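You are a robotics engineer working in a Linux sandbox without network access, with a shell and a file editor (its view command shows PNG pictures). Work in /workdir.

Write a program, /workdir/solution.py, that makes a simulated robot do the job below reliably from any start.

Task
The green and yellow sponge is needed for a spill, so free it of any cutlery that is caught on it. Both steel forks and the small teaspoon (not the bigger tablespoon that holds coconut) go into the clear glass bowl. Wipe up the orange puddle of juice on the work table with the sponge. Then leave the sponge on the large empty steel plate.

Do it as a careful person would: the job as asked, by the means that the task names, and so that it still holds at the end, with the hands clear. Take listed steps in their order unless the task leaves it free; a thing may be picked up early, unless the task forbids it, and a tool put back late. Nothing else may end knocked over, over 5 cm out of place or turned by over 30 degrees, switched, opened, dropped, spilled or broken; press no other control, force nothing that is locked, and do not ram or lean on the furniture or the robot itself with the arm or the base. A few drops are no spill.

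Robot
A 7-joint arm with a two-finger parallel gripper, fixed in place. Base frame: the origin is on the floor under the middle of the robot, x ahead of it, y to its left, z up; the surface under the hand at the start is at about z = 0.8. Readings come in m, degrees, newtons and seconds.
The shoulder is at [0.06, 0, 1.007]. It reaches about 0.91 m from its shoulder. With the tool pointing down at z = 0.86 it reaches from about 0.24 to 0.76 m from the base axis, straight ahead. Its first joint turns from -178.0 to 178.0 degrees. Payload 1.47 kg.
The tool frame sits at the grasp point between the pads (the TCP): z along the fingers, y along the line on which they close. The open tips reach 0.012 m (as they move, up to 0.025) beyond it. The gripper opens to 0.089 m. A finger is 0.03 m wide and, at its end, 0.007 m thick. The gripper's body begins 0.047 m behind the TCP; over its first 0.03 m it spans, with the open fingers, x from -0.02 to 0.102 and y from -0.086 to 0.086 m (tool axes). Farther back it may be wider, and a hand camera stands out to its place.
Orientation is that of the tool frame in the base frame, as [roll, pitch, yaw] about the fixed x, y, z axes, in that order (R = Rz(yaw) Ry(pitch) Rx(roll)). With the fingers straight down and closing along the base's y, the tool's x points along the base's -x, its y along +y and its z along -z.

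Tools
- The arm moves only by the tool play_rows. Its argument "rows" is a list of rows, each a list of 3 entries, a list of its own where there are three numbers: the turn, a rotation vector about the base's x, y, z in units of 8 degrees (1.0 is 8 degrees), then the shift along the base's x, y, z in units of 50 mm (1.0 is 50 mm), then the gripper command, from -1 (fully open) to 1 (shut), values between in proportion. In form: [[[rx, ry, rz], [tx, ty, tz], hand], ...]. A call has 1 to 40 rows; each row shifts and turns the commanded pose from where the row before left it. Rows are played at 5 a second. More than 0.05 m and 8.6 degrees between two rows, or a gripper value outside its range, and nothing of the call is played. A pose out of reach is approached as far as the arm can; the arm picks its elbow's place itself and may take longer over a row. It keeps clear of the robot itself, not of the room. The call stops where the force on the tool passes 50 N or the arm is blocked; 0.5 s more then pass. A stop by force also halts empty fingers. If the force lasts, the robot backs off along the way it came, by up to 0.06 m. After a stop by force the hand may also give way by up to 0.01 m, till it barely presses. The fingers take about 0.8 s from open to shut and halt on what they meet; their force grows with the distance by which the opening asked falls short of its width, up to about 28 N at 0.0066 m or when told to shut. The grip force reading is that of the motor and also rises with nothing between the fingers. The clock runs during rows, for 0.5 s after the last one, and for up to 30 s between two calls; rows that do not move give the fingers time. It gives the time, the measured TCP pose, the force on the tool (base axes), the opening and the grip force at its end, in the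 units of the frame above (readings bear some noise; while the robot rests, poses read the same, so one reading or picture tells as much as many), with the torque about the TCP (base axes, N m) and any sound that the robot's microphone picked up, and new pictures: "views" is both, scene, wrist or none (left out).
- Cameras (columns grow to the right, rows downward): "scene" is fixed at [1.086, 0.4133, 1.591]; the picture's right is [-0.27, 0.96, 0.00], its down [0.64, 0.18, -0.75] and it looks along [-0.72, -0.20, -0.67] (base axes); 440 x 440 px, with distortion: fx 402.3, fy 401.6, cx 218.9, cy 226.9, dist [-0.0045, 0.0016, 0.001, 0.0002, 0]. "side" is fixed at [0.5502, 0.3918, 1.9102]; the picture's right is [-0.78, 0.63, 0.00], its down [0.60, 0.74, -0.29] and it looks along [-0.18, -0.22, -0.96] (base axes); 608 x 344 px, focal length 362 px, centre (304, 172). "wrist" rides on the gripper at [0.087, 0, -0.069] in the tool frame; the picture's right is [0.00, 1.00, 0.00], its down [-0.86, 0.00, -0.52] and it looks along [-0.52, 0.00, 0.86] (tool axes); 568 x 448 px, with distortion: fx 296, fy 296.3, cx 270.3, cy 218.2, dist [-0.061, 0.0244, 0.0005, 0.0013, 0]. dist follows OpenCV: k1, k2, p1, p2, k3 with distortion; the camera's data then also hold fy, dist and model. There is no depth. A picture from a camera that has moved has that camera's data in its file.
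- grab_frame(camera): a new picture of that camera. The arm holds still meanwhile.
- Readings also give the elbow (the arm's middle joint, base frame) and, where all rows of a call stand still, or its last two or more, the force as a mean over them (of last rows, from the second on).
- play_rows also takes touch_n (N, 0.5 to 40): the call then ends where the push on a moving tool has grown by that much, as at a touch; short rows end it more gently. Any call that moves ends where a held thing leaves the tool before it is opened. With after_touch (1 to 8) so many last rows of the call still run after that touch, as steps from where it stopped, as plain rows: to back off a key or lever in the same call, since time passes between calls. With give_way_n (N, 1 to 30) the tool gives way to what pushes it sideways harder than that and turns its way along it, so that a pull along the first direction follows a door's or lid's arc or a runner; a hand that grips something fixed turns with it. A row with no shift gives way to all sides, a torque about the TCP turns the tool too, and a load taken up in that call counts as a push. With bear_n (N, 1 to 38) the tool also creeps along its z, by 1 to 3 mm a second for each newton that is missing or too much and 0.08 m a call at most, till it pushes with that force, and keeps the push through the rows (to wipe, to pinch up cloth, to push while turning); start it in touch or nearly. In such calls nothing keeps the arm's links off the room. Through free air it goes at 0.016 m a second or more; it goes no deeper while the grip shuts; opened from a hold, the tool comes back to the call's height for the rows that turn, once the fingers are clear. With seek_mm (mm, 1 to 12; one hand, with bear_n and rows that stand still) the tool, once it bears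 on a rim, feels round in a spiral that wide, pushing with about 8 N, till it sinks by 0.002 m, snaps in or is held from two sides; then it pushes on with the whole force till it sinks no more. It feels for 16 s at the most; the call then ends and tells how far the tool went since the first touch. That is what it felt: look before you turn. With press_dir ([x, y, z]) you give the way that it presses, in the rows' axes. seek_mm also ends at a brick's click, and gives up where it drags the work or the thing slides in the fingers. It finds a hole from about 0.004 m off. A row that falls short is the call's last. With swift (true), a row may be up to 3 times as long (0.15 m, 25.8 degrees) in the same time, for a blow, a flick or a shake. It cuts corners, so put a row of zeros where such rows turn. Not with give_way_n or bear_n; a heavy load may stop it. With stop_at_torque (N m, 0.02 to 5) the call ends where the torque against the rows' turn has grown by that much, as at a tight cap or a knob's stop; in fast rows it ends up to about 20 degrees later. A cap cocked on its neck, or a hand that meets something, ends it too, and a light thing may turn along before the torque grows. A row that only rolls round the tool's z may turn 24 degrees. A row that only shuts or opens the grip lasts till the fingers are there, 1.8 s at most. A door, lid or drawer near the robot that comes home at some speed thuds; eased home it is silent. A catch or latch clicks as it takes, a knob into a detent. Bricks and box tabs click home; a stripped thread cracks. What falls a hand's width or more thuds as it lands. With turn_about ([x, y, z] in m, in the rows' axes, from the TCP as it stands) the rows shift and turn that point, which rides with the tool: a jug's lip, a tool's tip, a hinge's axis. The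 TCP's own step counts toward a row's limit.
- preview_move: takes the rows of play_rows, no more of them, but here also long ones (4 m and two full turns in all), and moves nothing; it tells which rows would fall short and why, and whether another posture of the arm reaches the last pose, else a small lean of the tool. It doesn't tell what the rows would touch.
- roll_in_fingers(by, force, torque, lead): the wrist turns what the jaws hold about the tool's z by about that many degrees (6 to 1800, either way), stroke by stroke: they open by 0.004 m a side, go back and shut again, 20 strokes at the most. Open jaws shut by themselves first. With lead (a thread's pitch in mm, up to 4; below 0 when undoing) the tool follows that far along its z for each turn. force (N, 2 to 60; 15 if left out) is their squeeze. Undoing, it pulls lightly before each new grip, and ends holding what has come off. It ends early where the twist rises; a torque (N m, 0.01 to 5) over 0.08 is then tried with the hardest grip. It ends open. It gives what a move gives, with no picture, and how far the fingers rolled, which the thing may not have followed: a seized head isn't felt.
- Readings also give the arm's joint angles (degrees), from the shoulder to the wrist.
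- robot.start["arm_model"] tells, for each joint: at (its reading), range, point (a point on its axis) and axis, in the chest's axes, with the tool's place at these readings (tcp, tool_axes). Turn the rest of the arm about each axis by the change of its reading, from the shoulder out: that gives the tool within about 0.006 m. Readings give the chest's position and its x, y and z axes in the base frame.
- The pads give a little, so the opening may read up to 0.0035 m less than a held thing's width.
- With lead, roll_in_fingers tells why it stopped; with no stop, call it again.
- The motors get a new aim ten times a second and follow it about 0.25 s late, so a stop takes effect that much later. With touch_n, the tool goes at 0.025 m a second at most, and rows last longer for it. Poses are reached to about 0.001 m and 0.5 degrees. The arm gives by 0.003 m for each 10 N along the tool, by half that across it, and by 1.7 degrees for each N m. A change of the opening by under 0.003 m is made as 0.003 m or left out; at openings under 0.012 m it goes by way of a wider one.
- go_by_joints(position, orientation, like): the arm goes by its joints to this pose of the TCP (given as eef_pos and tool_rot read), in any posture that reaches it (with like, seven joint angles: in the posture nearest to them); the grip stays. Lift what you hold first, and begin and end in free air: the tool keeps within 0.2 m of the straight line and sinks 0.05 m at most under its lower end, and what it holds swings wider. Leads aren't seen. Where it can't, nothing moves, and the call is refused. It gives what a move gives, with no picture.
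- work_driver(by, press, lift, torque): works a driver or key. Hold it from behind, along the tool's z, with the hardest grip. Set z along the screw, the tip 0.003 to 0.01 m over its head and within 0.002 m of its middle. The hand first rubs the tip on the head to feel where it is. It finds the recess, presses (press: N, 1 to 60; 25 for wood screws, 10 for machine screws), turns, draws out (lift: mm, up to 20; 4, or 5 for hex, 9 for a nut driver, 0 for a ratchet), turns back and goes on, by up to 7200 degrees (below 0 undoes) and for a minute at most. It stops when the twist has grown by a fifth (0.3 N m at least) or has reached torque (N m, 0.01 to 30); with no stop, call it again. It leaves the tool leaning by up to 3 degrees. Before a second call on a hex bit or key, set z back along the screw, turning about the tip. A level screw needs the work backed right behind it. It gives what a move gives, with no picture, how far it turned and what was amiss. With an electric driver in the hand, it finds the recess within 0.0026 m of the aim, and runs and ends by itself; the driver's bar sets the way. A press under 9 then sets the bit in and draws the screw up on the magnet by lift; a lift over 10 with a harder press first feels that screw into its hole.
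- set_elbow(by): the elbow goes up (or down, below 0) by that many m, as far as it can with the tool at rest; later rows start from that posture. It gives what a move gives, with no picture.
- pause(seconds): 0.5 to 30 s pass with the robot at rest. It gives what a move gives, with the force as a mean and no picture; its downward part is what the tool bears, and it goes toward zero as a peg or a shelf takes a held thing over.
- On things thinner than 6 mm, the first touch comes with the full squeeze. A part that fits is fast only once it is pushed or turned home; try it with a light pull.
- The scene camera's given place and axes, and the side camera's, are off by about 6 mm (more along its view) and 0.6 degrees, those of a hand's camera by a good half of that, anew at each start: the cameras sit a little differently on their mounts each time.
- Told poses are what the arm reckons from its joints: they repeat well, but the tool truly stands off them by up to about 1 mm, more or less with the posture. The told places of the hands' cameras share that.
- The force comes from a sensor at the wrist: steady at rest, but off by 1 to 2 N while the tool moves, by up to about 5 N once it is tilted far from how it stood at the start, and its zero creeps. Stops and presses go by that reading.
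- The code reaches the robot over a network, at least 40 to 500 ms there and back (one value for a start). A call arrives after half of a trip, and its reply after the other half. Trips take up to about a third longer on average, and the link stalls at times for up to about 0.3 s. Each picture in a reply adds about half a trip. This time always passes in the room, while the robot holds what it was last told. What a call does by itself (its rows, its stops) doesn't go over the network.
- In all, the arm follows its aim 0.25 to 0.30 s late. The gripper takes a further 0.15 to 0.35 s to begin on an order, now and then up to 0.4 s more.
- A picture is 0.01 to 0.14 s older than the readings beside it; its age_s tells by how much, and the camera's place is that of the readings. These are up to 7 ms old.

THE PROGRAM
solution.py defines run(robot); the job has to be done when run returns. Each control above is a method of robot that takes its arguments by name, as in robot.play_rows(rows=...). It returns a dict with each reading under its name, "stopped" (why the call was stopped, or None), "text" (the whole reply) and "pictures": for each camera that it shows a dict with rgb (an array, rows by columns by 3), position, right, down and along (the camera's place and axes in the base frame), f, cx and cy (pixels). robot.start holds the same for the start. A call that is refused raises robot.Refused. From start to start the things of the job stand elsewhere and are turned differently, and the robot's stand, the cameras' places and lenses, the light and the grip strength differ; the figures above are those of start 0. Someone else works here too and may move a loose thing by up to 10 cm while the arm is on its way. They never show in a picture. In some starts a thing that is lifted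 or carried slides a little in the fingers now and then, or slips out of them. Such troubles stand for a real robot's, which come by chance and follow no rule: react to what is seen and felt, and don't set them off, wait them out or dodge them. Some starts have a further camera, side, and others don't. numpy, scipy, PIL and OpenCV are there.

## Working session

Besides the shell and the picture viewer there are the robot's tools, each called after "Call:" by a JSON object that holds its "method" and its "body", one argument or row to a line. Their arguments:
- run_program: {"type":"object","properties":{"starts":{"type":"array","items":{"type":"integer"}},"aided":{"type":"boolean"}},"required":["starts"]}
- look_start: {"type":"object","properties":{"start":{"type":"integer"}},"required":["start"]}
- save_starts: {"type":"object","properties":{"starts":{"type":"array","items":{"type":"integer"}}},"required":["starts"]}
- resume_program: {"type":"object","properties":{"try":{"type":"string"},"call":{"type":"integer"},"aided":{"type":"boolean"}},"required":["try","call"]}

Start 0 reads:
t: 0.0
eef_pos: [0.2824, 0.4328, 1.1255]
tool_rot: [-180.0, 0.0, -180.0]
wrist_force: [0.0, 0.0, 0.0]
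wrist_torque: [0.0, 0.0, 0.0]
width: 0.0888
grip_force: 0.1
joint angles: [62.5, 3.0, 0.3, 87.4, 0.0, 89.6, -117.2]
elbow: [0.091, 0.0601, 1.297]
chest position: [0.0, 0.0001, 1.0072]
chest axes: [[1.0, 0.0004, 0.0], [-0.0004, 1.0, 0.0], [0.0, 0.0, 1.0]]
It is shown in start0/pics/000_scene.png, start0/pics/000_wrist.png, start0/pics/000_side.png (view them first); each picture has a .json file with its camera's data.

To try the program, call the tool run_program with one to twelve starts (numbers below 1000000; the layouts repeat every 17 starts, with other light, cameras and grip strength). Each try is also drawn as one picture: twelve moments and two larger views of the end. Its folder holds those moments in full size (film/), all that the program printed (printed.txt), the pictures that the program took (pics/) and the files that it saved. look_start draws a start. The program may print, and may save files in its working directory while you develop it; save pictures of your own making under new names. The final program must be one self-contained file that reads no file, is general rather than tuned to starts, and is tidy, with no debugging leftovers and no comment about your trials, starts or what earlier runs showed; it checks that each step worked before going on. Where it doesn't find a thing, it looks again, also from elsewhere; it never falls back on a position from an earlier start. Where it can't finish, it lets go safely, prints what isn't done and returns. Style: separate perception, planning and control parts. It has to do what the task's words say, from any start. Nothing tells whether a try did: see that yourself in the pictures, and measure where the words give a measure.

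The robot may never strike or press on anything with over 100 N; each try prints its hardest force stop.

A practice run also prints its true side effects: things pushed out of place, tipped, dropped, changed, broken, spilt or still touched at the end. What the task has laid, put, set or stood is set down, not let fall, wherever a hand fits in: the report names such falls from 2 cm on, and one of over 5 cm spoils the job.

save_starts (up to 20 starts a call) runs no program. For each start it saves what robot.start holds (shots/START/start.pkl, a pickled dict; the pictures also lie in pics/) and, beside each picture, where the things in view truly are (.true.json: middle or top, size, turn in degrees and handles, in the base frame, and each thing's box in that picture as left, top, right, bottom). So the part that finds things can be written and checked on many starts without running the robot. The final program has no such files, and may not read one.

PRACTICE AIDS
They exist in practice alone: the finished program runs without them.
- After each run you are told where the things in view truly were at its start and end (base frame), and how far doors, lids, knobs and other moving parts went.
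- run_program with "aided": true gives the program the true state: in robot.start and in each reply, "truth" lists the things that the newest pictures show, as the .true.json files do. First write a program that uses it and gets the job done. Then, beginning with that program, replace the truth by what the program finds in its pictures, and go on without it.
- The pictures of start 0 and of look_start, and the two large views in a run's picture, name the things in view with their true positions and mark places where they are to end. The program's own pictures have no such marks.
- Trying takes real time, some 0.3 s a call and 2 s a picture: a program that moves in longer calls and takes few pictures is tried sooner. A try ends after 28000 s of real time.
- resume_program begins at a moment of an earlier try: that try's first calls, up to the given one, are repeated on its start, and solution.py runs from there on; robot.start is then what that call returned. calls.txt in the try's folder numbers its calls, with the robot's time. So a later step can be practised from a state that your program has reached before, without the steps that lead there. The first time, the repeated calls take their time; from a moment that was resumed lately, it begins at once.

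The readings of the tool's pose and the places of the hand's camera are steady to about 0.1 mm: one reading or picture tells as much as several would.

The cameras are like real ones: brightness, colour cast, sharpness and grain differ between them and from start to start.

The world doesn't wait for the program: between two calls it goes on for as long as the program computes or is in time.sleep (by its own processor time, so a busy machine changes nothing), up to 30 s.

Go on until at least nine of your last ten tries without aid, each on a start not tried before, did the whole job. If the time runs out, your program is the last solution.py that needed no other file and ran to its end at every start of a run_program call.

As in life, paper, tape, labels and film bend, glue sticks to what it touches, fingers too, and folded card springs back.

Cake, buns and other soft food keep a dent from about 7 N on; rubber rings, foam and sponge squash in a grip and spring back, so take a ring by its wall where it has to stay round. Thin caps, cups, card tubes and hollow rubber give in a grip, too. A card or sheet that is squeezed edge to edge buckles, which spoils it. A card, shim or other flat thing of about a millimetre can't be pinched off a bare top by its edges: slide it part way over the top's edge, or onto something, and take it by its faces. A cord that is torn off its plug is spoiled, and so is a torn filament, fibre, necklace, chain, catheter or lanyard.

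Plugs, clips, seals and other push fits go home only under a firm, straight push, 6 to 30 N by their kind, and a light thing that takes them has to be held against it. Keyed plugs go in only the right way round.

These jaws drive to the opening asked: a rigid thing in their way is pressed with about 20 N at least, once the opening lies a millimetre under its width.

```bash
cd /workdir; ls -laR . | head -50; cat start0/pics/*.json; nproc; free -g; python3 -c "import numpy, scipy, cv2, PIL; print(numpy.__version__, scipy.__version__, cv2.__version__, PIL.__version__)"; pip list 2>/dev/null
```

```text
.:
total 16
drwxr-xr-x  4 agent agent 4096 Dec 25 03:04 .
drwxr-xr-x 22 root  root  4096 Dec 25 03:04 ..
drwxr-xr-x  2 agent agent 4096 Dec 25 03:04 pics
drwxr-xr-x  3 agent agent 4096 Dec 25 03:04 start0

./pics:
total 8
drwxr-xr-x 2 agent agent 4096 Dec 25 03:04 .
drwxr-xr-x 4 agent agent 4096 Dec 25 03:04 ..

./start0:
total 12
drwxr-xr-x 3 agent agent 4096 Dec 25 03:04 .
drwxr-xr-x 4 agent agent 4096 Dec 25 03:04 ..
drwxr-xr-x 2 agent agent 4096 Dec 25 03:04 pics

./start0/pics:
total 1152
drwxr-xr-x 2 agent agent   4096 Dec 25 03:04 .
drwxr-xr-x 3 agent agent   4096 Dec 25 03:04 ..
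-rw-r--r-- 1 agent agent    272 Jan  1  1970 000_scene.json
-rw-r--r-- 1 agent agent 342748 Jan  1  1970 000_scene.png
-rw-r--r-- 1 agent agent    197 Jan  1  1970 000_side.json
-rw-r--r-- 1 agent agent 378617 Jan  1  1970 000_side.png
-rw-r--r-- 1 agent agent    273 Jan  1  1970 000_wrist.json
-rw-r--r-- 1 agent agent 432103 Jan  1  1970 000_wrist.png
{"position": [1.086, 0.4133, 1.591], "right": [-0.268, 0.9634, 0.0], "down": [0.6419, 0.1786, -0.7457], "along": [-0.7184, -0.1999, -0.6663], "f": 402.3, "cx": 218.9, "cy": 226.9, "fy": 401.6, "dist": [-0.0045, 0.0016, 0.001, 0.0002, 0], "model": "radial", "age_s": 0.043}{"position": [0.5502, 0.3918, 1.9102], "right": [-0.7754, 0.6314, 0.0], "down": [0.6043, 0.7421, -0.2901], "along": [-0.1832, -0.2249, -0.957], "f": 362.4, "cx": 304.0, "cy": 172.0, "age_s": 0.031}{"position": [0.1951, 0.4329, 1.1941], "right": [0.0024, 1.0, 0.0004], "down": [0.8554, -0.0023, 0.5179], "along": [0.5179, -0.0008, -0.8554], "f": 296.0, "cx": 270.3, "cy": 218.2, "fy": 296.3, "dist": [-0.061, 0.0244, 0.0005, 0.0013, 0], "model": "radial", "age_s": 0.034}2
               total        used        free      shared  buff/cache   available
Mem:               3           0           3           0           0           3
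Swap:              0           0           0
2.3.5 1.16.1 4.12.0 12.3.0
```

View /workdir/start0/pics/000_scene.png

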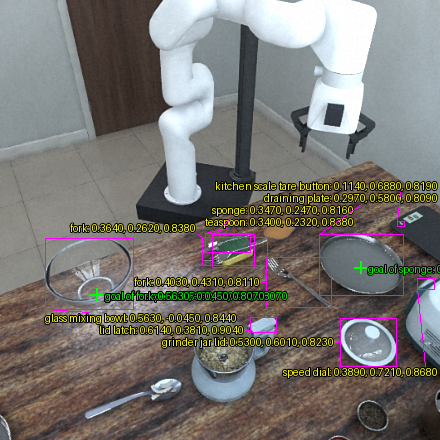

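View /workdir/start0/pics/000_wrist.png

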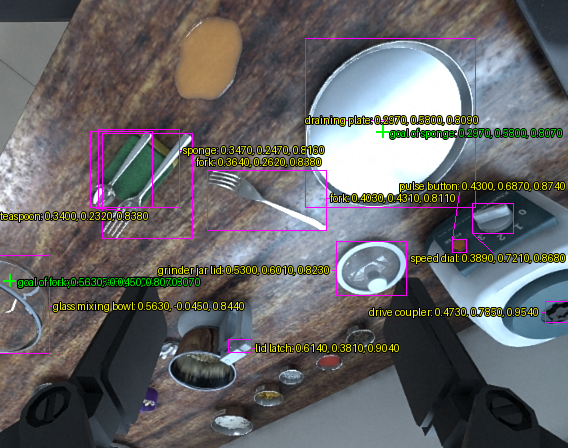

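View /workdir/start0/pics/000_side.png

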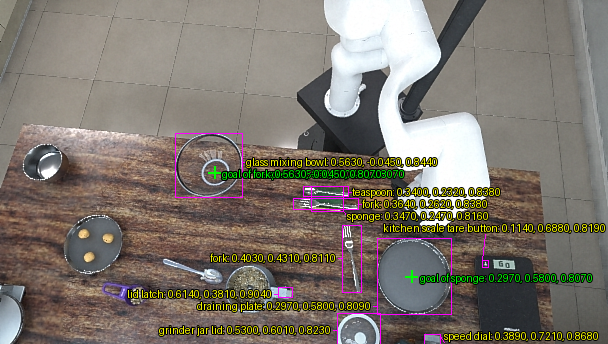

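Call:
{"method": "save_starts", "body": {
  "starts": [0,1,2,3,4,5,6,7,8,9,10,11,12,13,14,15,16]
}}

```text
shots/0: start.pkl, pics/000_scene.true.json, pics/000_wrist.true.json, pics/000_side.true.json
shots/1: start.pkl, pics/000_scene.true.json, pics/000_wrist.true.json, pics/000_side.true.json
shots/2: start.pkl, pics/000_scene.true.json, pics/000_wrist.true.json, pics/000_side.true.json
shots/3: start.pkl, pics/000_scene.true.json, pics/000_wrist.true.json, pics/000_side.true.json
shots/4: start.pkl, pics/000_scene.true.json, pics/000_wrist.true.json, pics/000_side.true.json
shots/5: start.pkl, pics/000_scene.true.json, pics/000_wrist.true.json, pics/000_side.true.json
shots/6: start.pkl, pics/000_scene.true.json, pics/000_wrist.true.json, pics/000_side.true.json
shots/7: start.pkl, pics/000_scene.true.json, pics/000_wrist.true.json, pics/000_side.true.json
shots/8: start.pkl, pics/000_scene.true.json, pics/000_wrist.true.json, pics/000_side.true.json
shots/9: start.pkl, pics/000_scene.true.json, pics/000_wrist.true.json, pics/000_side.true.json
shots/10: start.pkl, pics/000_scene.true.json, pics/000_wrist.true.json, pics/000_side.true.json
shots/11: start.pkl, pics/000_scene.true.json, pics/000_wrist.true.json, pics/000_side.true.json
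shots/12: start.pkl, pics/000_scene.true.json, pics/000_wrist.true.json, pics/000_side.true.json
shots/13: start.pkl, pics/000_scene.true.json, pics/000_wrist.true.json, pics/000_side.true.json
shots/14: start.pkl, pics/000_scene.true.json, pics/000_wrist.true.json, pics/000_side.true.json
shots/15: start.pkl, pics/000_scene.true.json, pics/000_wrist.true.json, pics/000_side.true.json
shots/16: start.pkl, pics/000_scene.true.json, pics/000_wrist.true.json, pics/000_side.true.json
```

```bash
cd /workdir; ls shots/0 shots/0/pics; cat shots/0/pics/000_scene.true.json; echo; cat shots/0/pics/000_wrist.true.json; echo; python3 -c "
import pickle
d=pickle.load(open('shots/0/start.pkl','rb'))
for k,v in d.items():
    if k=='pictures':
        for c,p in v.items(): print(c,{a:(b.shape if a=='rgb' else b) for a,b in p.items()})
    else: print(k,':',v)
"
```

```text
shots/0:
pics
start.pkl

shots/0/pics:
000_scene.json
000_scene.png
000_scene.true.json
000_side.json
000_side.png
000_side.true.json
000_wrist.json
000_wrist.png
000_wrist.true.json
{"time_s": 0.0, "things": [{"name": "fork", "centre": [0.364, 0.262, 0.838], "size": [0.195, 0.025, 0.022], "yaw": -45.0, "tilt": 10, "foot_top_z": [0.824, 0.853], "handles": [[0.344, 0.281, 0.835]], "box": [202, 237, 267, 265]}, {"name": "glass mixing bowl", "centre": [0.563, -0.045, 0.844], "size": [0.193, 0.193, 0.089], "yaw": -107.0, "tilt": 0, "foot_top_z": [0.8, 0.889], "box": [45, 238, 133, 309]}, {"name": "teaspoon", "centre": [0.34, 0.232, 0.838], "size": [0.14, 0.029, 0.014], "yaw": -45.0, "tilt": 6, "foot_top_z": [0.828, 0.847], "handles": [[0.326, 0.246, 0.838]], "box": [205, 233, 250, 252]}, {"name": "fork", "centre": [0.403, 0.431, 0.811], "size": [0.195, 0.025, 0.022], "yaw": -119.0, "tilt": 0, "foot_top_z": [0.8, 0.822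], "handles": [[0.416, 0.455, 0.807]], "box": [266, 257, 331, 307]}, {"name": "sponge", "centre": [0.347, 0.247, 0.816], "corners": [[0.4, 0.237, 0.828], [0.336, 0.3, 0.829], [0.294, 0.258, 0.829], [0.357, 0.194, 0.828]], "top_z": 0.832, "box": [212, 234, 254, 267]}, {"name": "draining plate", "centre": [0.297, 0.58, 0.809], "size": [0.21, 0.205, 0.019], "yaw": -45.0, "tilt": 0, "foot_top_z": [0.8, 0.819], "box": [319, 234, 403, 295]}, {"name": "pulse button", "centre": [0.43, 0.687, 0.874], "handles": [[0.428, 0.684, 0.874]], "moves": "slides", "axis": [0.71, 0.71, 0.0], "now": -0.0, "shut_open": [0.0, 0.004]}, {"name": "speed dial", "centre": [0.389, 0.721, 0.868], "handles": [[0.384, 0.716, 0.868]], "moves": "turns", "axis": [0.71, 0.71, 0.0], "pivot": [0.394, 0.726, 0.868], "now": 0.0, "shut_open": [0.0, 135.0], "box": [417, 278, 434, 289]}, {"name": "lid latch", "centre": [0.614, 0.381, 0.904], "handles": [[0.603, 0.392, 0.903]], "moves": "slides", "axis": [0.7, -0.71, 0.0], "now": 0.0, "shut_open": [0.0, 0.009], "box": [250, 317, 276, 332]}, {"name": "grinder jar lid", "centre": [0.53, 0.601, 0.823], "size": [0.119, 0.119, 0.047], "yaw": -45.0, "tilt": 0, "foot_top_z": [0.8, 0.847], "handles": [[0.53, 0.601, 0.838]], "box": [340, 318, 396, 366]}, {"name": "kitchen scale tare button", "centre": [0.114, 0.688, 0.819], "handles": [[0.114, 0.688, 0.821]], "moves": "slides", "axis": [0.0, 0.0, -1.0], "now": -0.0, "shut_open": [0.0, 0.002], "box": [397, 221, 404, 226]}, {"name": "drive coupler", "centre": [0.473, 0.785, 0.954], "moves": "turns", "axis": [0.0, 0.0, 1.0], "pivot": [0.473, 0.785, 0.8], "now": -0.0, "shut_open": [0.0, 360.0]}]}
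{"time_s": 0.0, "things": [{"name": "fork", "centre": [0.364, 0.262, 0.838], "size": [0.195, 0.025, 0.022], "yaw": -45.0, "tilt": 10, "foot_top_z": [0.824, 0.853], "handles": [[0.344, 0.281, 0.835]], "box": [102, 133, 192, 238]}, {"name": "glass mixing bowl", "centre": [0.563, -0.045, 0.844], "size": [0.193, 0.193, 0.089], "yaw": -107.0, "tilt": 0, "foot_top_z": [0.8, 0.889], "box": [-28, 255, 49, 353]}, {"name": "teaspoon", "centre": [0.34, 0.232, 0.838], "size": [0.14, 0.029, 0.014], "yaw": -45.0, "tilt": 6, "foot_top_z": [0.828, 0.847], "handles": [[0.326, 0.246, 0.838]], "box": [90, 131, 152, 207]}, {"name": "fork", "centre": [0.403, 0.431, 0.811], "size": [0.195, 0.025, 0.022], "yaw": -119.0, "tilt": 0, "foot_top_z": [0.8, 0.822], "handles": [[0.416, 0.455, 0.807]], "box": [207, 170, 326, 230]}, {"name": "sponge", "centre": [0.347, 0.247, 0.816], "corners": [[0.4, 0.237, 0.828], [0.336, 0.3, 0.829], [0.294, 0.258, 0.829], [0.357, 0.194, 0.828]], "top_z": 0.832, "box": [98, 129, 179, 207]}, {"name": "draining plate", "centre": [0.297, 0.58, 0.809], "size": [0.21, 0.205, 0.019], "yaw": -45.0, "tilt": 0, "foot_top_z": [0.8, 0.819], "box": [305, 38, 475, 207]}, {"name": "pulse button", "centre": [0.43, 0.687, 0.874], "handles": [[0.428, 0.684, 0.874]], "moves": "slides", "axis": [0.71, 0.71, 0.0], "now": -0.0, "shut_open": [0.0, 0.004], "box": [452, 239, 466, 252]}, {"name": "speed dial", "centre": [0.389, 0.721, 0.868], "handles": [[0.384, 0.716, 0.868]], "moves": "turns", "axis": [0.71, 0.71, 0.0], "pivot": [0.394, 0.726, 0.868], "now": 0.0, "shut_open": [0.0, 135.0], "box": [472, 203, 513, 233]}, {"name": "lid latch", "centre": [0.614, 0.381, 0.904], "handles": [[0.603, 0.392, 0.903]], "moves": "slides", "axis": [0.7, -0.71, 0.0], "now": 0.0, "shut_open": [0.0, 0.009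], "box": [228, 339, 251, 352]}, {"name": "grinder jar lid", "centre": [0.53, 0.601, 0.823], "size": [0.119, 0.119, 0.047], "yaw": -45.0, "tilt": 0, "foot_top_z": [0.8, 0.847], "handles": [[0.53, 0.601, 0.838]], "box": [336, 241, 406, 295]}, {"name": "kitchen scale tare button", "centre": [0.114, 0.688, 0.819], "handles": [[0.114, 0.688, 0.821]], "moves": "slides", "axis": [0.0, 0.0, -1.0], "now": -0.0, "shut_open": [0.0, 0.002]}, {"name": "drive coupler", "centre": [0.473, 0.785, 0.954], "moves": "turns", "axis": [0.0, 0.0, 1.0], "pivot": [0.473, 0.785, 0.8], "now": -0.0, "shut_open": [0.0, 360.0], "box": [545, 301, 571, 322]}]}
stopped : None
text : t: 0.0
eef_pos: [0.2824, 0.4328, 1.1255]
tool_rot: [-180.0, 0.0, -180.0]
wrist_force: [0.0, 0.0, 0.0]
wrist_torque: [0.0, 0.0, 0.0]
width: 0.0888
grip_force: 0.1
joint angles: [62.5, 3.0, 0.3, 87.4, 0.0, 89.6, -117.2]
elbow: [0.091, 0.0601, 1.297]
chest position: [0.0, 0.0001, 1.0072]
chest axes: [[1.0, 0.0004, 0.0], [-0.0004, 1.0, 0.0], [0.0, 0.0, 1.0]]
t : 0.0
eef_pos : [0.2824, 0.4328, 1.1255]
tool_rot : [-180.0, 0.0, -180.0]
wrist_force : [0.0, 0.0, 0.0]
wrist_torque : [0.0, 0.0, 0.0]
width : 0.0888
grip_force : 0.1
joint angles : [62.5, 3.0, 0.3, 87.4, 0.0, 89.6, -117.2]
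elbow : [0.091, 0.0601, 1.297]
chest position : [0.0, 0.0001, 1.0072]
chest axes : [[1.0, 0.0004, 0.0], [-0.0004, 1.0, 0.0], [0.0, 0.0, 1.0]]
scene {'position': array([1.086 , 0.4133, 1.591 ]), 'right': array([-0.268 ,  0.9634,  0.    ]), 'down': array([ 0.6419,  0.1786, -0.7457]), 'along': array([-0.7184, -0.1999, -0.6663]), 'f': 402.3, 'cx': 218.9, 'cy': 226.9, 'fy': 401.6, 'dist': array([-0.0045,  0.0016,  0.001 ,  0.0002,  0.    ]), 'model': 'radial', 'age_s': 0.043, 'rgb': (440, 440, 3)}
wrist {'position': array([0.1951, 0.4329, 1.1941]), 'right': array([2.4e-03, 1.0e+00, 4.0e-04]), 'down': array([ 0.8554, -0.0023,  0.5179]), 'along': array([ 5.179e-01, -8.000e-04, -8.554e-01]), 'f': 296.0, 'cx': 270.3, 'cy': 218.2, 'fy': 296.3, 'dist': array([-0.061 ,  0.0244,  0.0005,  0.0013,  0.    ]), 'model': 'radial', 'age_s': 0.034, 'rgb': (448, 568, 3)}
side {'position': array([0.5502, 0.3918, 1.9102]), 'right': array([-0.7754,  0.6314,  0.    ]), 'down': array([ 0.6043,  0.7421, -0.2901]), 'along': array([-0.1832, -0.2249, -0.957 ]), 'f': 362.4, 'cx': 304.0, 'cy': 172.0, 'age_s': 0.031, 'rgb': (344, 608, 3)}
arm_model : {'at': [62.49, 2.97, 0.32, 87.38, 0.0, 89.64, -117.17], 'range': [[-175.0, 175.0], [-116.0, 118.0], [-175.0, 175.0], [-3.0, 181.0], [-175.0, 175.0], [-95.0, 178.0], [-175.0, 175.0]], 'point': [[0.06, 0.0, 0.0], [0.06, 0.0, 0.0], [0.067, 0.0135, 0.2926], [0.091, 0.0601, 0.2899], [0.2478, 0.3652, 0.3653], [0.2478, 0.3652, 0.3653], [0.2825, 0.4328, 0.2683]], 'axis': [[0.0, 0.0, 1.0], [-0.8869, 0.4619, 0.0], [0.024, 0.046, 0.9987], [-0.8894, 0.4571, 0.0003], [0.457, 0.8894, -0.0062], [-0.8894, 0.4571, 0.0004], [-0.0002, 0.0003, -1.0]], 'slides': [False, False, False, False, False, False, False], 'tcp': [0.2824, 0.4328, 0.1185], 'tool_axes': [[-1.0, 0.0004, 0.0002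], [0.0004, 1.0, 0.0003], [-0.0002, 0.0003, -1.0]]}
```

```bash
cd /workdir; mkdir -p dev; cat > dev/mont.py <<'E'
import pickle, cv2, numpy as np, json
for g,ss in enumerate([range(0,3),range(3,6),range(6,9),range(9,12),range(12,15),range(15,17)]):
    rows=[]
    for s in ss:
        d=pickle.load(open(f'shots/{s}/start.pkl','rb'))
        ims=[]
        for c in ['scene','wrist','side']:
            im=np.zeros((480,660,3),np.uint8)
            if c in d['pictures']:
                r=d['pictures'][c]['rgb']
                k=min(1,480/r.shape[0],660/r.shape[1])
                if k<1: r=cv2.resize(r,None,fx=k,fy=k,interpolation=cv2.INTER_AREA)
                im[:r.shape[0],:r.shape[1]]=r[:480,:660]
            cv2.putText(im,str(s),(5,20),0,0.7,(255,255,0),2)
            ims.append(im)
        rows.append(np.hstack(ims))
    cv2.imwrite(f'dev/m{g}.png',np.vstack(rows)[:,:,::-1])
for s in range(17):
    d=pickle.load(open(f'shots/{s}/start.pkl','rb'))
    print(s,d['eef_pos'],d['tool_rot'],d['joint angles'],d['chest position'],{c:(p['rgb'].shape[:2],round(p['f']),p['position'].round(2).tolist()) for c,p in d['pictures'].items()})
    seen={}
    for c in ['scene','wrist','side']:
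        try: t=json.load(open(f'shots/{s}/pics/000_{c}.true.json'))
        except: continue
        for th in t['things']:
            seen[(th['name'],tuple(th['centre']))]=th
    for (n,c),th in sorted(seen.items()):
        if n in('fork','teaspoon','sponge','glass mixing bowl','draining plate') or 'uic' in n or 'udd' in n: print('    ',n,c,th.get('size'),th.get('yaw'),th.get('tilt'),th.get('foot_top_z'),th.get('handles'),th.get('corners'))
    print('    others',[n for n,c in seen if n not in('fork','teaspoon','sponge','glass mixing bowl','draining plate')])
E
python3 dev/mont.py
```

```text
0 [0.2824, 0.4328, 1.1255] [-180.0, 0.0, -180.0] [62.5, 3.0, 0.3, 87.4, 0.0, 89.6, -117.2] [0.0, 0.0001, 1.0072] {'scene': ((440, 440), 402, [1.09, 0.41, 1.59]), 'wrist': ((448, 568), 296, [0.2, 0.43, 1.19]), 'side': ((344, 608), 362, [0.55, 0.39, 1.91])}
     draining plate (0.297, 0.58, 0.809) [0.21, 0.205, 0.019] -45.0 0 [0.8, 0.819] None None
     fork (0.364, 0.262, 0.838) [0.195, 0.025, 0.022] -45.0 10 [0.824, 0.853] [[0.344, 0.281, 0.835]] None
     fork (0.403, 0.431, 0.811) [0.195, 0.025, 0.022] -119.0 0 [0.8, 0.822] [[0.416, 0.455, 0.807]] None
     glass mixing bowl (0.563, -0.045, 0.844) [0.193, 0.193, 0.089] -107.0 0 [0.8, 0.889] None None
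     sponge (0.347, 0.247, 0.816) None None None None None [[0.4, 0.237, 0.828], [0.336, 0.3, 0.829], [0.294, 0.258, 0.829], [0.357, 0.194, 0.828]]
     teaspoon (0.34, 0.232, 0.838) [0.14, 0.029, 0.014] -45.0 6 [0.828, 0.847] [[0.326, 0.246, 0.838]] None
    others ['pulse button', 'speed dial', 'lid latch', 'grinder jar lid', 'kitchen scale tare button', 'drive coupler']
1 [0.1946, 0.4828, 1.1073] [-180.0, 0.0, 180.0] [73.7, 5.3, 0.7, 87.6, -0.1, 87.1, -105.6] [0.0001, -0.0, 1.007] {'scene': ((440, 440), 453, [0.59, -0.24, 1.76]), 'wrist': ((448, 568), 296, [0.11, 0.48, 1.18]), 'side': ((344, 608), 371, [0.78, 0.38, 1.88])}
     draining plate (0.338, 0.564, 0.809) [0.21, 0.205, 0.019] -126.0 0 [0.8, 0.819] None None
     fork (0.364, 0.333, 0.838) [0.195, 0.025, 0.022] -45.0 10 [0.824, 0.853] [[0.344, 0.352, 0.835]] None
     fork (0.592, 0.535, 0.811) [0.195, 0.025, 0.022] -119.0 0 [0.8, 0.822] [[0.606, 0.559, 0.807]] None
     glass mixing bowl (0.663, 0.007, 0.844) [0.193, 0.193, 0.089] 34.0 0 [0.8, 0.889] None None
     sponge (0.347, 0.318, 0.816) None None None None None [[0.4, 0.308, 0.828], [0.336, 0.371, 0.829], [0.294, 0.329, 0.829], [0.357, 0.265, 0.828]]
     teaspoon (0.34, 0.303, 0.838) [0.14, 0.029, 0.014] -45.0 6 [0.828, 0.847] [[0.326, 0.317, 0.838]] None
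    others ['kitchen scale tare button', 'pulse button', 'speed dial']
2 [0.0861, 0.3485, 1.1116] [-180.0, 0.0, -180.0] [85.5, -24.2, 0.2, 116.7, 0.0, 87.5, -94.3] [0.0001, -0.0001, 1.0071] {'scene': ((440, 440), 418, [0.3, 0.95, 1.58]), 'wrist': ((448, 568), 296, [-0.0, 0.35, 1.18]), 'side': ((344, 608), 315, [0.68, -0.01, 1.87])}
     draining plate (0.288, 0.583, 0.809) [0.21, 0.205, 0.019] -46.0 0 [0.8, 0.819] None None
     fork (0.245, 0.345, 0.811) [0.195, 0.025, 0.022] 47.0 0 [0.8, 0.822] [[0.226, 0.325, 0.807]] None
     fork (0.329, 0.297, 0.838) [0.195, 0.025, 0.022] -45.0 10 [0.824, 0.853] [[0.309, 0.316, 0.835]] None
     glass mixing bowl (0.565, -0.033, 0.844) [0.193, 0.193, 0.089] -179.0 0 [0.8, 0.889] None None
     sponge (0.311, 0.283, 0.816) None None None None None [[0.365, 0.272, 0.828], [0.301, 0.336, 0.829], [0.258, 0.293, 0.829], [0.322, 0.23, 0.828]]
     teaspoon (0.305, 0.268, 0.838) [0.14, 0.029, 0.014] -45.0 6 [0.828, 0.847] [[0.291, 0.281, 0.838]] None
    others []
3 [0.0476, 0.4016, 1.2086] [-179.9, -0.3, 179.9] [91.1, -8.4, 0.4, 85.7, 0.3, 102.8, -88.3] [0.0001, -0.0001, 1.007] {'scene': ((440, 440), 433, [0.39, 1.03, 1.55]), 'wrist': ((448, 568), 296, [-0.04, 0.4, 1.28]), 'side': ((344, 608), 302, [0.48, 0.25, 1.88])}
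     draining plate (0.297, 0.651, 0.809) [0.21, 0.205, 0.019] -45.0 0 [0.8, 0.819] None None
     fork (0.364, 0.333, 0.838) [0.195, 0.025, 0.022] -45.0 10 [0.824, 0.853] [[0.344, 0.352, 0.835]] None
     fork (0.456, 0.261, 0.811) [0.195, 0.025, 0.022] 46.0 0 [0.8, 0.822] [[0.437, 0.241, 0.807]] None
     glass mixing bowl (0.606, 0.179, 0.844) [0.193, 0.193, 0.089] 46.0 0 [0.8, 0.889] None None
     sponge (0.347, 0.318, 0.816) None None None None None [[0.4, 0.308, 0.828], [0.336, 0.371, 0.829], [0.294, 0.329, 0.829], [0.357, 0.265, 0.828]]
     teaspoon (0.34, 0.303, 0.838) [0.14, 0.029, 0.014] -45.0 6 [0.828, 0.847] [[0.326, 0.317, 0.838]] None
    others []
4 [0.3978, -0.0755, 1.149] [-179.9, -0.1, 179.9] [-89.9, -43.8, 45.0, 107.2, 30.3, 104.7, 134.5] [0.0, -0.0001, 1.0069] {'scene': ((440, 440), 405, [0.66, 0.7, 1.75]), 'wrist': ((448, 568), 296, [0.31, -0.08, 1.22]), 'side': ((344, 608), 335, [0.57, -0.06, 1.85])}
     draining plate (0.297, 0.58, 0.809) [0.21, 0.205, 0.019] -45.0 0 [0.8, 0.819] None None
     fork (0.364, 0.262, 0.838) [0.195, 0.025, 0.022] -45.0 10 [0.824, 0.853] [[0.344, 0.281, 0.835]] None
     fork (0.448, 0.16, 0.811) [0.195, 0.025, 0.022] 85.0 0 [0.8, 0.822] [[0.446, 0.133, 0.807]] None
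     glass mixing bowl (0.636, 0.042, 0.844) [0.193, 0.193, 0.089] -52.0 0 [0.8, 0.889] None None
     sponge (0.347, 0.247, 0.816) None None None None None [[0.4, 0.237, 0.828], [0.336, 0.3, 0.829], [0.294, 0.258, 0.829], [0.357, 0.194, 0.828]]
     teaspoon (0.34, 0.232, 0.838) [0.14, 0.029, 0.014] -45.0 6 [0.828, 0.847] [[0.326, 0.246, 0.838]] None
    others []
5 [0.3843, 0.258, 1.2015] [180.0, 0.0, 180.0] [38.2, -6.7, 0.2, 85.2, 0.0, 101.5, -141.5] [0.0001, -0.0, 1.0071] {'scene': ((440, 440), 378, [0.96, 0.64, 1.7]), 'wrist': ((448, 568), 296, [0.3, 0.26, 1.27]), 'side': ((344, 608), 436, [-0.0, 0.43, 2.23])}
     draining plate (0.3, 0.639, 0.809) [0.21, 0.205, 0.019] -51.0 0 [0.8, 0.819] None None
     fork (0.4, 0.297, 0.838) [0.195, 0.025, 0.022] -45.0 10 [0.824, 0.853] [[0.38, 0.316, 0.835]] None
     fork (0.476, 0.343, 0.811) [0.195, 0.025, 0.022] 158.0 0 [0.8, 0.822] [[0.501, 0.333, 0.807]] None
     glass mixing bowl (0.673, 0.034, 0.844) [0.193, 0.193, 0.089] -36.0 0 [0.8, 0.889] None None
     sponge (0.382, 0.283, 0.816) None None None None None [[0.435, 0.272, 0.828], [0.371, 0.336, 0.829], [0.329, 0.293, 0.829], [0.393, 0.23, 0.828]]
     teaspoon (0.375, 0.268, 0.838) [0.14, 0.029, 0.014] -45.0 6 [0.828, 0.847] [[0.361, 0.281, 0.838]] None
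    others ['lid latch']
6 [0.3715, 0.1236, 1.1204] [180.0, 0.1, 180.0] [72.2, -34.9, -34.0, 116.2, -18.7, 93.6, -138.0] [0.0, 0.0001, 1.0072] {'scene': ((440, 440), 497, [0.84, -0.3, 1.57]), 'wrist': ((448, 568), 296, [0.28, 0.12, 1.19]), 'side': ((344, 608), 336, [0.52, 0.19, 1.86])}
     draining plate (0.404, 0.511, 0.809) [0.21, 0.205, 0.019] -138.0 0 [0.8, 0.819] None None
     fork (0.364, 0.333, 0.838) [0.195, 0.025, 0.022] -45.0 10 [0.824, 0.853] [[0.344, 0.352, 0.835]] None
     fork (0.635, 0.289, 0.811) [0.195, 0.025, 0.022] -47.0 0 [0.8, 0.822] [[0.616, 0.309, 0.807]] None
     glass mixing bowl (0.651, 0.071, 0.844) [0.193, 0.193, 0.089] -145.0 0 [0.8, 0.889] None None
     sponge (0.347, 0.318, 0.816) None None None None None [[0.4, 0.308, 0.828], [0.336, 0.371, 0.829], [0.294, 0.329, 0.829], [0.357, 0.265, 0.828]]
     teaspoon (0.34, 0.303, 0.838) [0.14, 0.029, 0.014] -45.0 6 [0.828, 0.847] [[0.326, 0.317, 0.838]] None
    others []
7 [0.3887, 0.0484, 1.1443] [180.0, 0.0, 180.0] [69.0, -37.9, -37.8, 111.3, -22.5, 99.6, -146.4] [-0.0001, 0.0001, 1.0071] {'scene': ((440, 440), 381, [0.95, -0.2, 1.79]), 'wrist': ((448, 568), 296, [0.3, 0.05, 1.21]), 'side': ((344, 608), 446, [0.8, 0.21, 2.23])}
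     draining plate (0.549, 0.282, 0.809) [0.21, 0.205, 0.019] 105.0 0 [0.8, 0.819] None None
     fork (0.393, -0.023, 0.838) [0.195, 0.025, 0.022] -90.0 10 [0.824, 0.853] [[0.392, 0.005, 0.835]] None
     fork (0.561, 0.075, 0.811) [0.195, 0.025, 0.022] -159.0 0 [0.8, 0.822] [[0.587, 0.085, 0.807]] None
     glass mixing bowl (0.408, -0.423, 0.844) [0.193, 0.193, 0.089] 157.0 0 [0.8, 0.889] None None
     sponge (0.37, -0.02, 0.816) None None None None None [[0.4, -0.066, 0.828], [0.4, 0.025, 0.829], [0.34, 0.025, 0.829], [0.34, -0.065, 0.828]]
     teaspoon (0.355, -0.026, 0.838) [0.14, 0.029, 0.014] -90.0 6 [0.828, 0.847] [[0.354, -0.007, 0.838]] None
    others ['lid latch']
8 [0.3895, -0.0394, 1.1416] [180.0, 0.0, 179.9] [-81.2, -45.8, 42.4, 110.8, 29.9, 104.2, 139.4] [0.0001, 0.0001, 1.007] {'scene': ((440, 440), 600, [-0.32, -0.68, 1.8]), 'wrist': ((448, 568), 296, [0.3, -0.04, 1.21]), 'side': ((344, 608), 329, [0.56, 0.09, 1.93])}
     draining plate (0.543, 0.276, 0.809) [0.21, 0.205, 0.019] 164.0 0 [0.8, 0.819] None None
     fork (0.393, -0.023, 0.838) [0.195, 0.025, 0.022] -90.0 10 [0.824, 0.853] [[0.392, 0.005, 0.835]] None
     fork (0.696, -0.027, 0.811) [0.195, 0.025, 0.022] 160.0 0 [0.8, 0.822] [[0.722, -0.037, 0.807]] None
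     glass mixing bowl (0.322, -0.306, 0.844) [0.193, 0.193, 0.089] -19.0 0 [0.8, 0.889] None None
     sponge (0.37, -0.02, 0.816) None None None None None [[0.4, -0.066, 0.828], [0.4, 0.025, 0.829], [0.34, 0.025, 0.829], [0.34, -0.065, 0.828]]
     teaspoon (0.355, -0.026, 0.838) [0.14, 0.029, 0.014] -90.0 6 [0.828, 0.847] [[0.354, -0.007, 0.838]] None
    others ['lid latch', 'grinder jar', 'jar spindle']
9 [0.405, -0.2242, 1.1855] [180.0, -0.1, 179.9] [-40.1, -8.6, 6.2, 89.9, 0.9, 98.7, 146.3] [0.0002, -0.0, 1.0072] {'scene': ((440, 440), 369, [0.6, 0.59, 1.65]), 'wrist': ((448, 568), 296, [0.32, -0.22, 1.25]), 'side': ((344, 608), 473, [0.48, -0.14, 1.94])}
     draining plate (0.53, 0.282, 0.809) [0.21, 0.205, 0.019] -85.0 0 [0.8, 0.819] None None
     fork (0.393, 0.027, 0.838) [0.195, 0.025, 0.022] -90.0 10 [0.824, 0.853] [[0.392, 0.055, 0.835]] None
     fork (0.47, -0.157, 0.811) [0.195, 0.025, 0.022] 126.0 0 [0.8, 0.822] [[0.486, -0.179, 0.807]] None
     glass mixing bowl (0.286, -0.41, 0.844) [0.193, 0.193, 0.089] 90.0 0 [0.8, 0.889] None None
     sponge (0.37, 0.03, 0.816) None None None None None [[0.4, -0.016, 0.828], [0.4, 0.075, 0.829], [0.34, 0.075, 0.829], [0.34, -0.015, 0.828]]
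     teaspoon (0.355, 0.024, 0.838) [0.14, 0.029, 0.014] -90.0 6 [0.828, 0.847] [[0.354, 0.043, 0.838]] None
    others ['lid latch', 'grinder jar', 'jar spindle', 'coconut slice', 'coconut slice', 'coconut slice']
10 [0.3464, -0.1562, 1.1194] [-180.0, 0.0, -180.0] [-35.1, -28.5, 4.6, 118.5, 2.2, 89.9, 148.9] [0.0001, 0.0001, 1.007] {'scene': ((440, 440), 437, [0.81, 0.46, 1.55]), 'wrist': ((448, 568), 296, [0.26, -0.16, 1.19]), 'side': ((344, 608), 472, [0.58, -0.11, 1.85])}
     draining plate (0.527, 0.223, 0.809) [0.21, 0.205, 0.019] 91.0 0 [0.8, 0.819] None None
     fork (0.393, -0.022, 0.838) [0.195, 0.025, 0.022] -90.0 10 [0.824, 0.853] [[0.392, 0.005, 0.835]] None
     fork (0.509, -0.016, 0.811) [0.195, 0.025, 0.022] -114.0 0 [0.8, 0.822] [[0.52, 0.009, 0.807]] None
     glass mixing bowl (0.305, -0.284, 0.844) [0.193, 0.193, 0.089] -24.0 0 [0.8, 0.889] None None
     sponge (0.37, -0.02, 0.816) None None None None None [[0.4, -0.065, 0.828], [0.4, 0.025, 0.829], [0.34, 0.025, 0.829], [0.34, -0.065, 0.828]]
     teaspoon (0.355, -0.026, 0.838) [0.14, 0.029, 0.014] -90.0 6 [0.828, 0.847] [[0.354, -0.007, 0.838]] None
    others ['lid latch', 'grinder jar', 'jar spindle']
11 [0.1119, 0.4918, 1.1097] [-179.9, 0.0, -179.8] [83.7, 4.1, 0.3, 88.6, 0.0, 87.4, -96.2] [0.0, -0.0001, 1.007] {'scene': ((440, 440), 394, [0.76, -0.14, 1.77]), 'wrist': ((448, 568), 296, [0.02, 0.49, 1.18]), 'side': ((344, 608), 378, [0.52, 0.53, 1.92])}
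     draining plate (0.201, 0.605, 0.809) [0.21, 0.205, 0.019] -134.0 0 [0.8, 0.819] None None
     fork (0.329, 0.297, 0.838) [0.195, 0.025, 0.022] -45.0 10 [0.824, 0.853] [[0.309, 0.316, 0.835]] None
     fork (0.495, 0.447, 0.811) [0.195, 0.025, 0.022] 30.0 0 [0.8, 0.822] [[0.471, 0.433, 0.807]] None
     glass mixing bowl (0.621, 0.054, 0.844) [0.193, 0.193, 0.089] 176.0 0 [0.8, 0.889] None None
     sponge (0.311, 0.283, 0.816) None None None None None [[0.364, 0.272, 0.828], [0.301, 0.336, 0.829], [0.258, 0.293, 0.829], [0.322, 0.23, 0.828]]
     teaspoon (0.304, 0.268, 0.838) [0.14, 0.029, 0.014] -45.0 6 [0.828, 0.847] [[0.291, 0.281, 0.838]] None
    others ['kitchen scale tare button', 'speed dial', 'kitchen scale']
12 [0.3042, 0.2702, 1.1534] [-179.8, 0.0, 180.0] [47.6, -19.5, 0.2, 105.8, 0.0, 93.8, -132.2] [-0.0001, 0.0001, 1.0072] {'scene': ((440, 440), 359, [1.14, 0.28, 1.67]), 'wrist': ((448, 568), 296, [0.22, 0.27, 1.22]), 'side': ((344, 608), 300, [0.44, 0.64, 1.92])}
     draining plate (0.276, 0.669, 0.809) [0.21, 0.205, 0.019] -44.0 0 [0.8, 0.819] None None
     fork (0.329, 0.297, 0.838) [0.195, 0.025, 0.022] -45.0 10 [0.824, 0.853] [[0.309, 0.316, 0.835]] None
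     fork (0.432, 0.448, 0.811) [0.195, 0.025, 0.022] 119.0 0 [0.8, 0.822] [[0.445, 0.424, 0.807]] None
     glass mixing bowl (0.629, -0.039, 0.844) [0.193, 0.193, 0.089] -71.0 0 [0.8, 0.889] None None
     sponge (0.311, 0.283, 0.816) None None None None None [[0.364, 0.272, 0.828], [0.301, 0.336, 0.829], [0.258, 0.293, 0.829], [0.322, 0.23, 0.828]]
     teaspoon (0.304, 0.268, 0.838) [0.14, 0.029, 0.014] -45.0 6 [0.828, 0.847] [[0.291, 0.281, 0.838]] None
    others ['lid latch']
13 [0.0504, 0.46, 1.1792] [-180.0, 0.0, 180.0] [90.8, 0.8, 0.4, 80.7, 0.0, 98.4, -88.8] [-0.0001, 0.0001, 1.0071] {'scene': ((440, 440), 600, [0.95, -0.44, 1.8]), 'wrist': ((448, 568), 296, [-0.04, 0.46, 1.25]), 'side': ((344, 608), 319, [0.43, 0.12, 1.9])}
     draining plate (0.25, 0.668, 0.809) [0.21, 0.205, 0.019] 128.0 0 [0.8, 0.819] None None
     fork (0.329, 0.297, 0.838) [0.195, 0.025, 0.022] -45.0 10 [0.824, 0.853] [[0.309, 0.316, 0.835]] None
     fork (0.393, 0.413, 0.811) [0.195, 0.025, 0.022] -48.0 0 [0.8, 0.822] [[0.375, 0.433, 0.807]] None
     glass mixing bowl (0.452, 0.049, 0.844) [0.193, 0.193, 0.089] 65.0 0 [0.8, 0.889] None None
     sponge (0.311, 0.283, 0.816) None None None None None [[0.365, 0.272, 0.828], [0.301, 0.336, 0.829], [0.258, 0.293, 0.829], [0.322, 0.23, 0.828]]
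     teaspoon (0.305, 0.268, 0.838) [0.14, 0.029, 0.014] -45.0 6 [0.828, 0.847] [[0.291, 0.281, 0.838]] None
    others ['kitchen scale tare button']
14 [0.3869, -0.0583, 1.1373] [179.9, 0.0, 179.8] [-82.3, -44.8, 42.1, 111.9, 29.0, 102.8, 137.5] [0.0, -0.0002, 1.007] {'scene': ((440, 440), 364, [0.85, -0.59, 1.69]), 'wrist': ((448, 568), 296, [0.3, -0.06, 1.2]), 'side': ((344, 608), 408, [0.66, 0.13, 2.27])}
     draining plate (0.57, 0.25, 0.809) [0.21, 0.205, 0.019] -90.0 0 [0.8, 0.819] None None
     fork (0.393, -0.023, 0.838) [0.195, 0.025, 0.022] -90.0 10 [0.824, 0.853] [[0.392, 0.005, 0.835]] None
     fork (0.502, 0.027, 0.811) [0.195, 0.025, 0.022] 83.0 0 [0.8, 0.822] [[0.499, 0.0, 0.807]] None
     glass mixing bowl (0.309, -0.444, 0.844) [0.193, 0.193, 0.089] -128.0 0 [0.8, 0.889] None None
     sponge (0.37, -0.02, 0.816) None None None None None [[0.4, -0.066, 0.828], [0.4, 0.025, 0.829], [0.34, 0.025, 0.829], [0.34, -0.065, 0.828]]
     teaspoon (0.355, -0.026, 0.838) [0.14, 0.029, 0.014] -90.0 6 [0.828, 0.847] [[0.354, -0.007, 0.838]] None
    others ['lid latch', 'grinder jar', 'jar spindle']
15 [0.1196, 0.3538, 1.1205] [180.0, 0.1, -179.9] [79.3, -22.1, 0.9, 113.5, 0.2, 88.6, -100.0] [0.0001, 0.0001, 1.007] {'scene': ((440, 440), 418, [0.78, 0.63, 1.71]), 'wrist': ((448, 568), 296, [0.03, 0.35, 1.19]), 'side': ((344, 608), 334, [0.49, -0.03, 1.85])}
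     draining plate (0.246, 0.59, 0.809) [0.21, 0.205, 0.019] -150.0 0 [0.8, 0.819] None None
     fork (0.329, 0.297, 0.838) [0.195, 0.025, 0.022] -45.0 10 [0.824, 0.853] [[0.309, 0.316, 0.835]] None
     fork (0.429, 0.33, 0.811) [0.195, 0.025, 0.022] 111.0 0 [0.8, 0.822] [[0.439, 0.305, 0.807]] None
     glass mixing bowl (0.509, 0.013, 0.844) [0.193, 0.193, 0.089] 40.0 0 [0.8, 0.889] None None
     sponge (0.311, 0.283, 0.816) None None None None None [[0.365, 0.272, 0.828], [0.301, 0.336, 0.829], [0.258, 0.293, 0.829], [0.322, 0.23, 0.828]]
     teaspoon (0.305, 0.268, 0.838) [0.14, 0.029, 0.014] -45.0 6 [0.828, 0.847] [[0.291, 0.281, 0.838]] None
    others []
16 [0.4553, 0.0804, 1.1541] [-180.0, -0.1, -179.9] [99.8, -37.2, -57.4, 96.6, -31.5, 103.5, -139.6] [0.0001, 0.0, 1.007] {'scene': ((440, 440), 498, [-0.41, 0.92, 1.91]), 'wrist': ((448, 568), 296, [0.37, 0.08, 1.22]), 'side': ((344, 608), 285, [0.11, 0.44, 1.96])}
     draining plate (0.184, 0.667, 0.809) [0.21, 0.205, 0.019] 141.0 0 [0.8, 0.819] None None
     fork (0.293, 0.333, 0.838) [0.195, 0.025, 0.022] -45.0 10 [0.824, 0.853] [[0.274, 0.352, 0.835]] None
     fork (0.364, 0.47, 0.811) [0.195, 0.025, 0.022] 62.0 0 [0.8, 0.822] [[0.351, 0.446, 0.807]] None
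     glass mixing bowl (0.617, 0.024, 0.844) [0.193, 0.193, 0.089] 74.0 0 [0.8, 0.889] None None
     sponge (0.276, 0.318, 0.816) None None None None None [[0.329, 0.308, 0.828], [0.265, 0.371, 0.829], [0.223, 0.329, 0.829], [0.287, 0.265, 0.828]]
     teaspoon (0.269, 0.303, 0.838) [0.14, 0.029, 0.014] -45.0 6 [0.828, 0.847] [[0.255, 0.317, 0.838]] None
    others []
```

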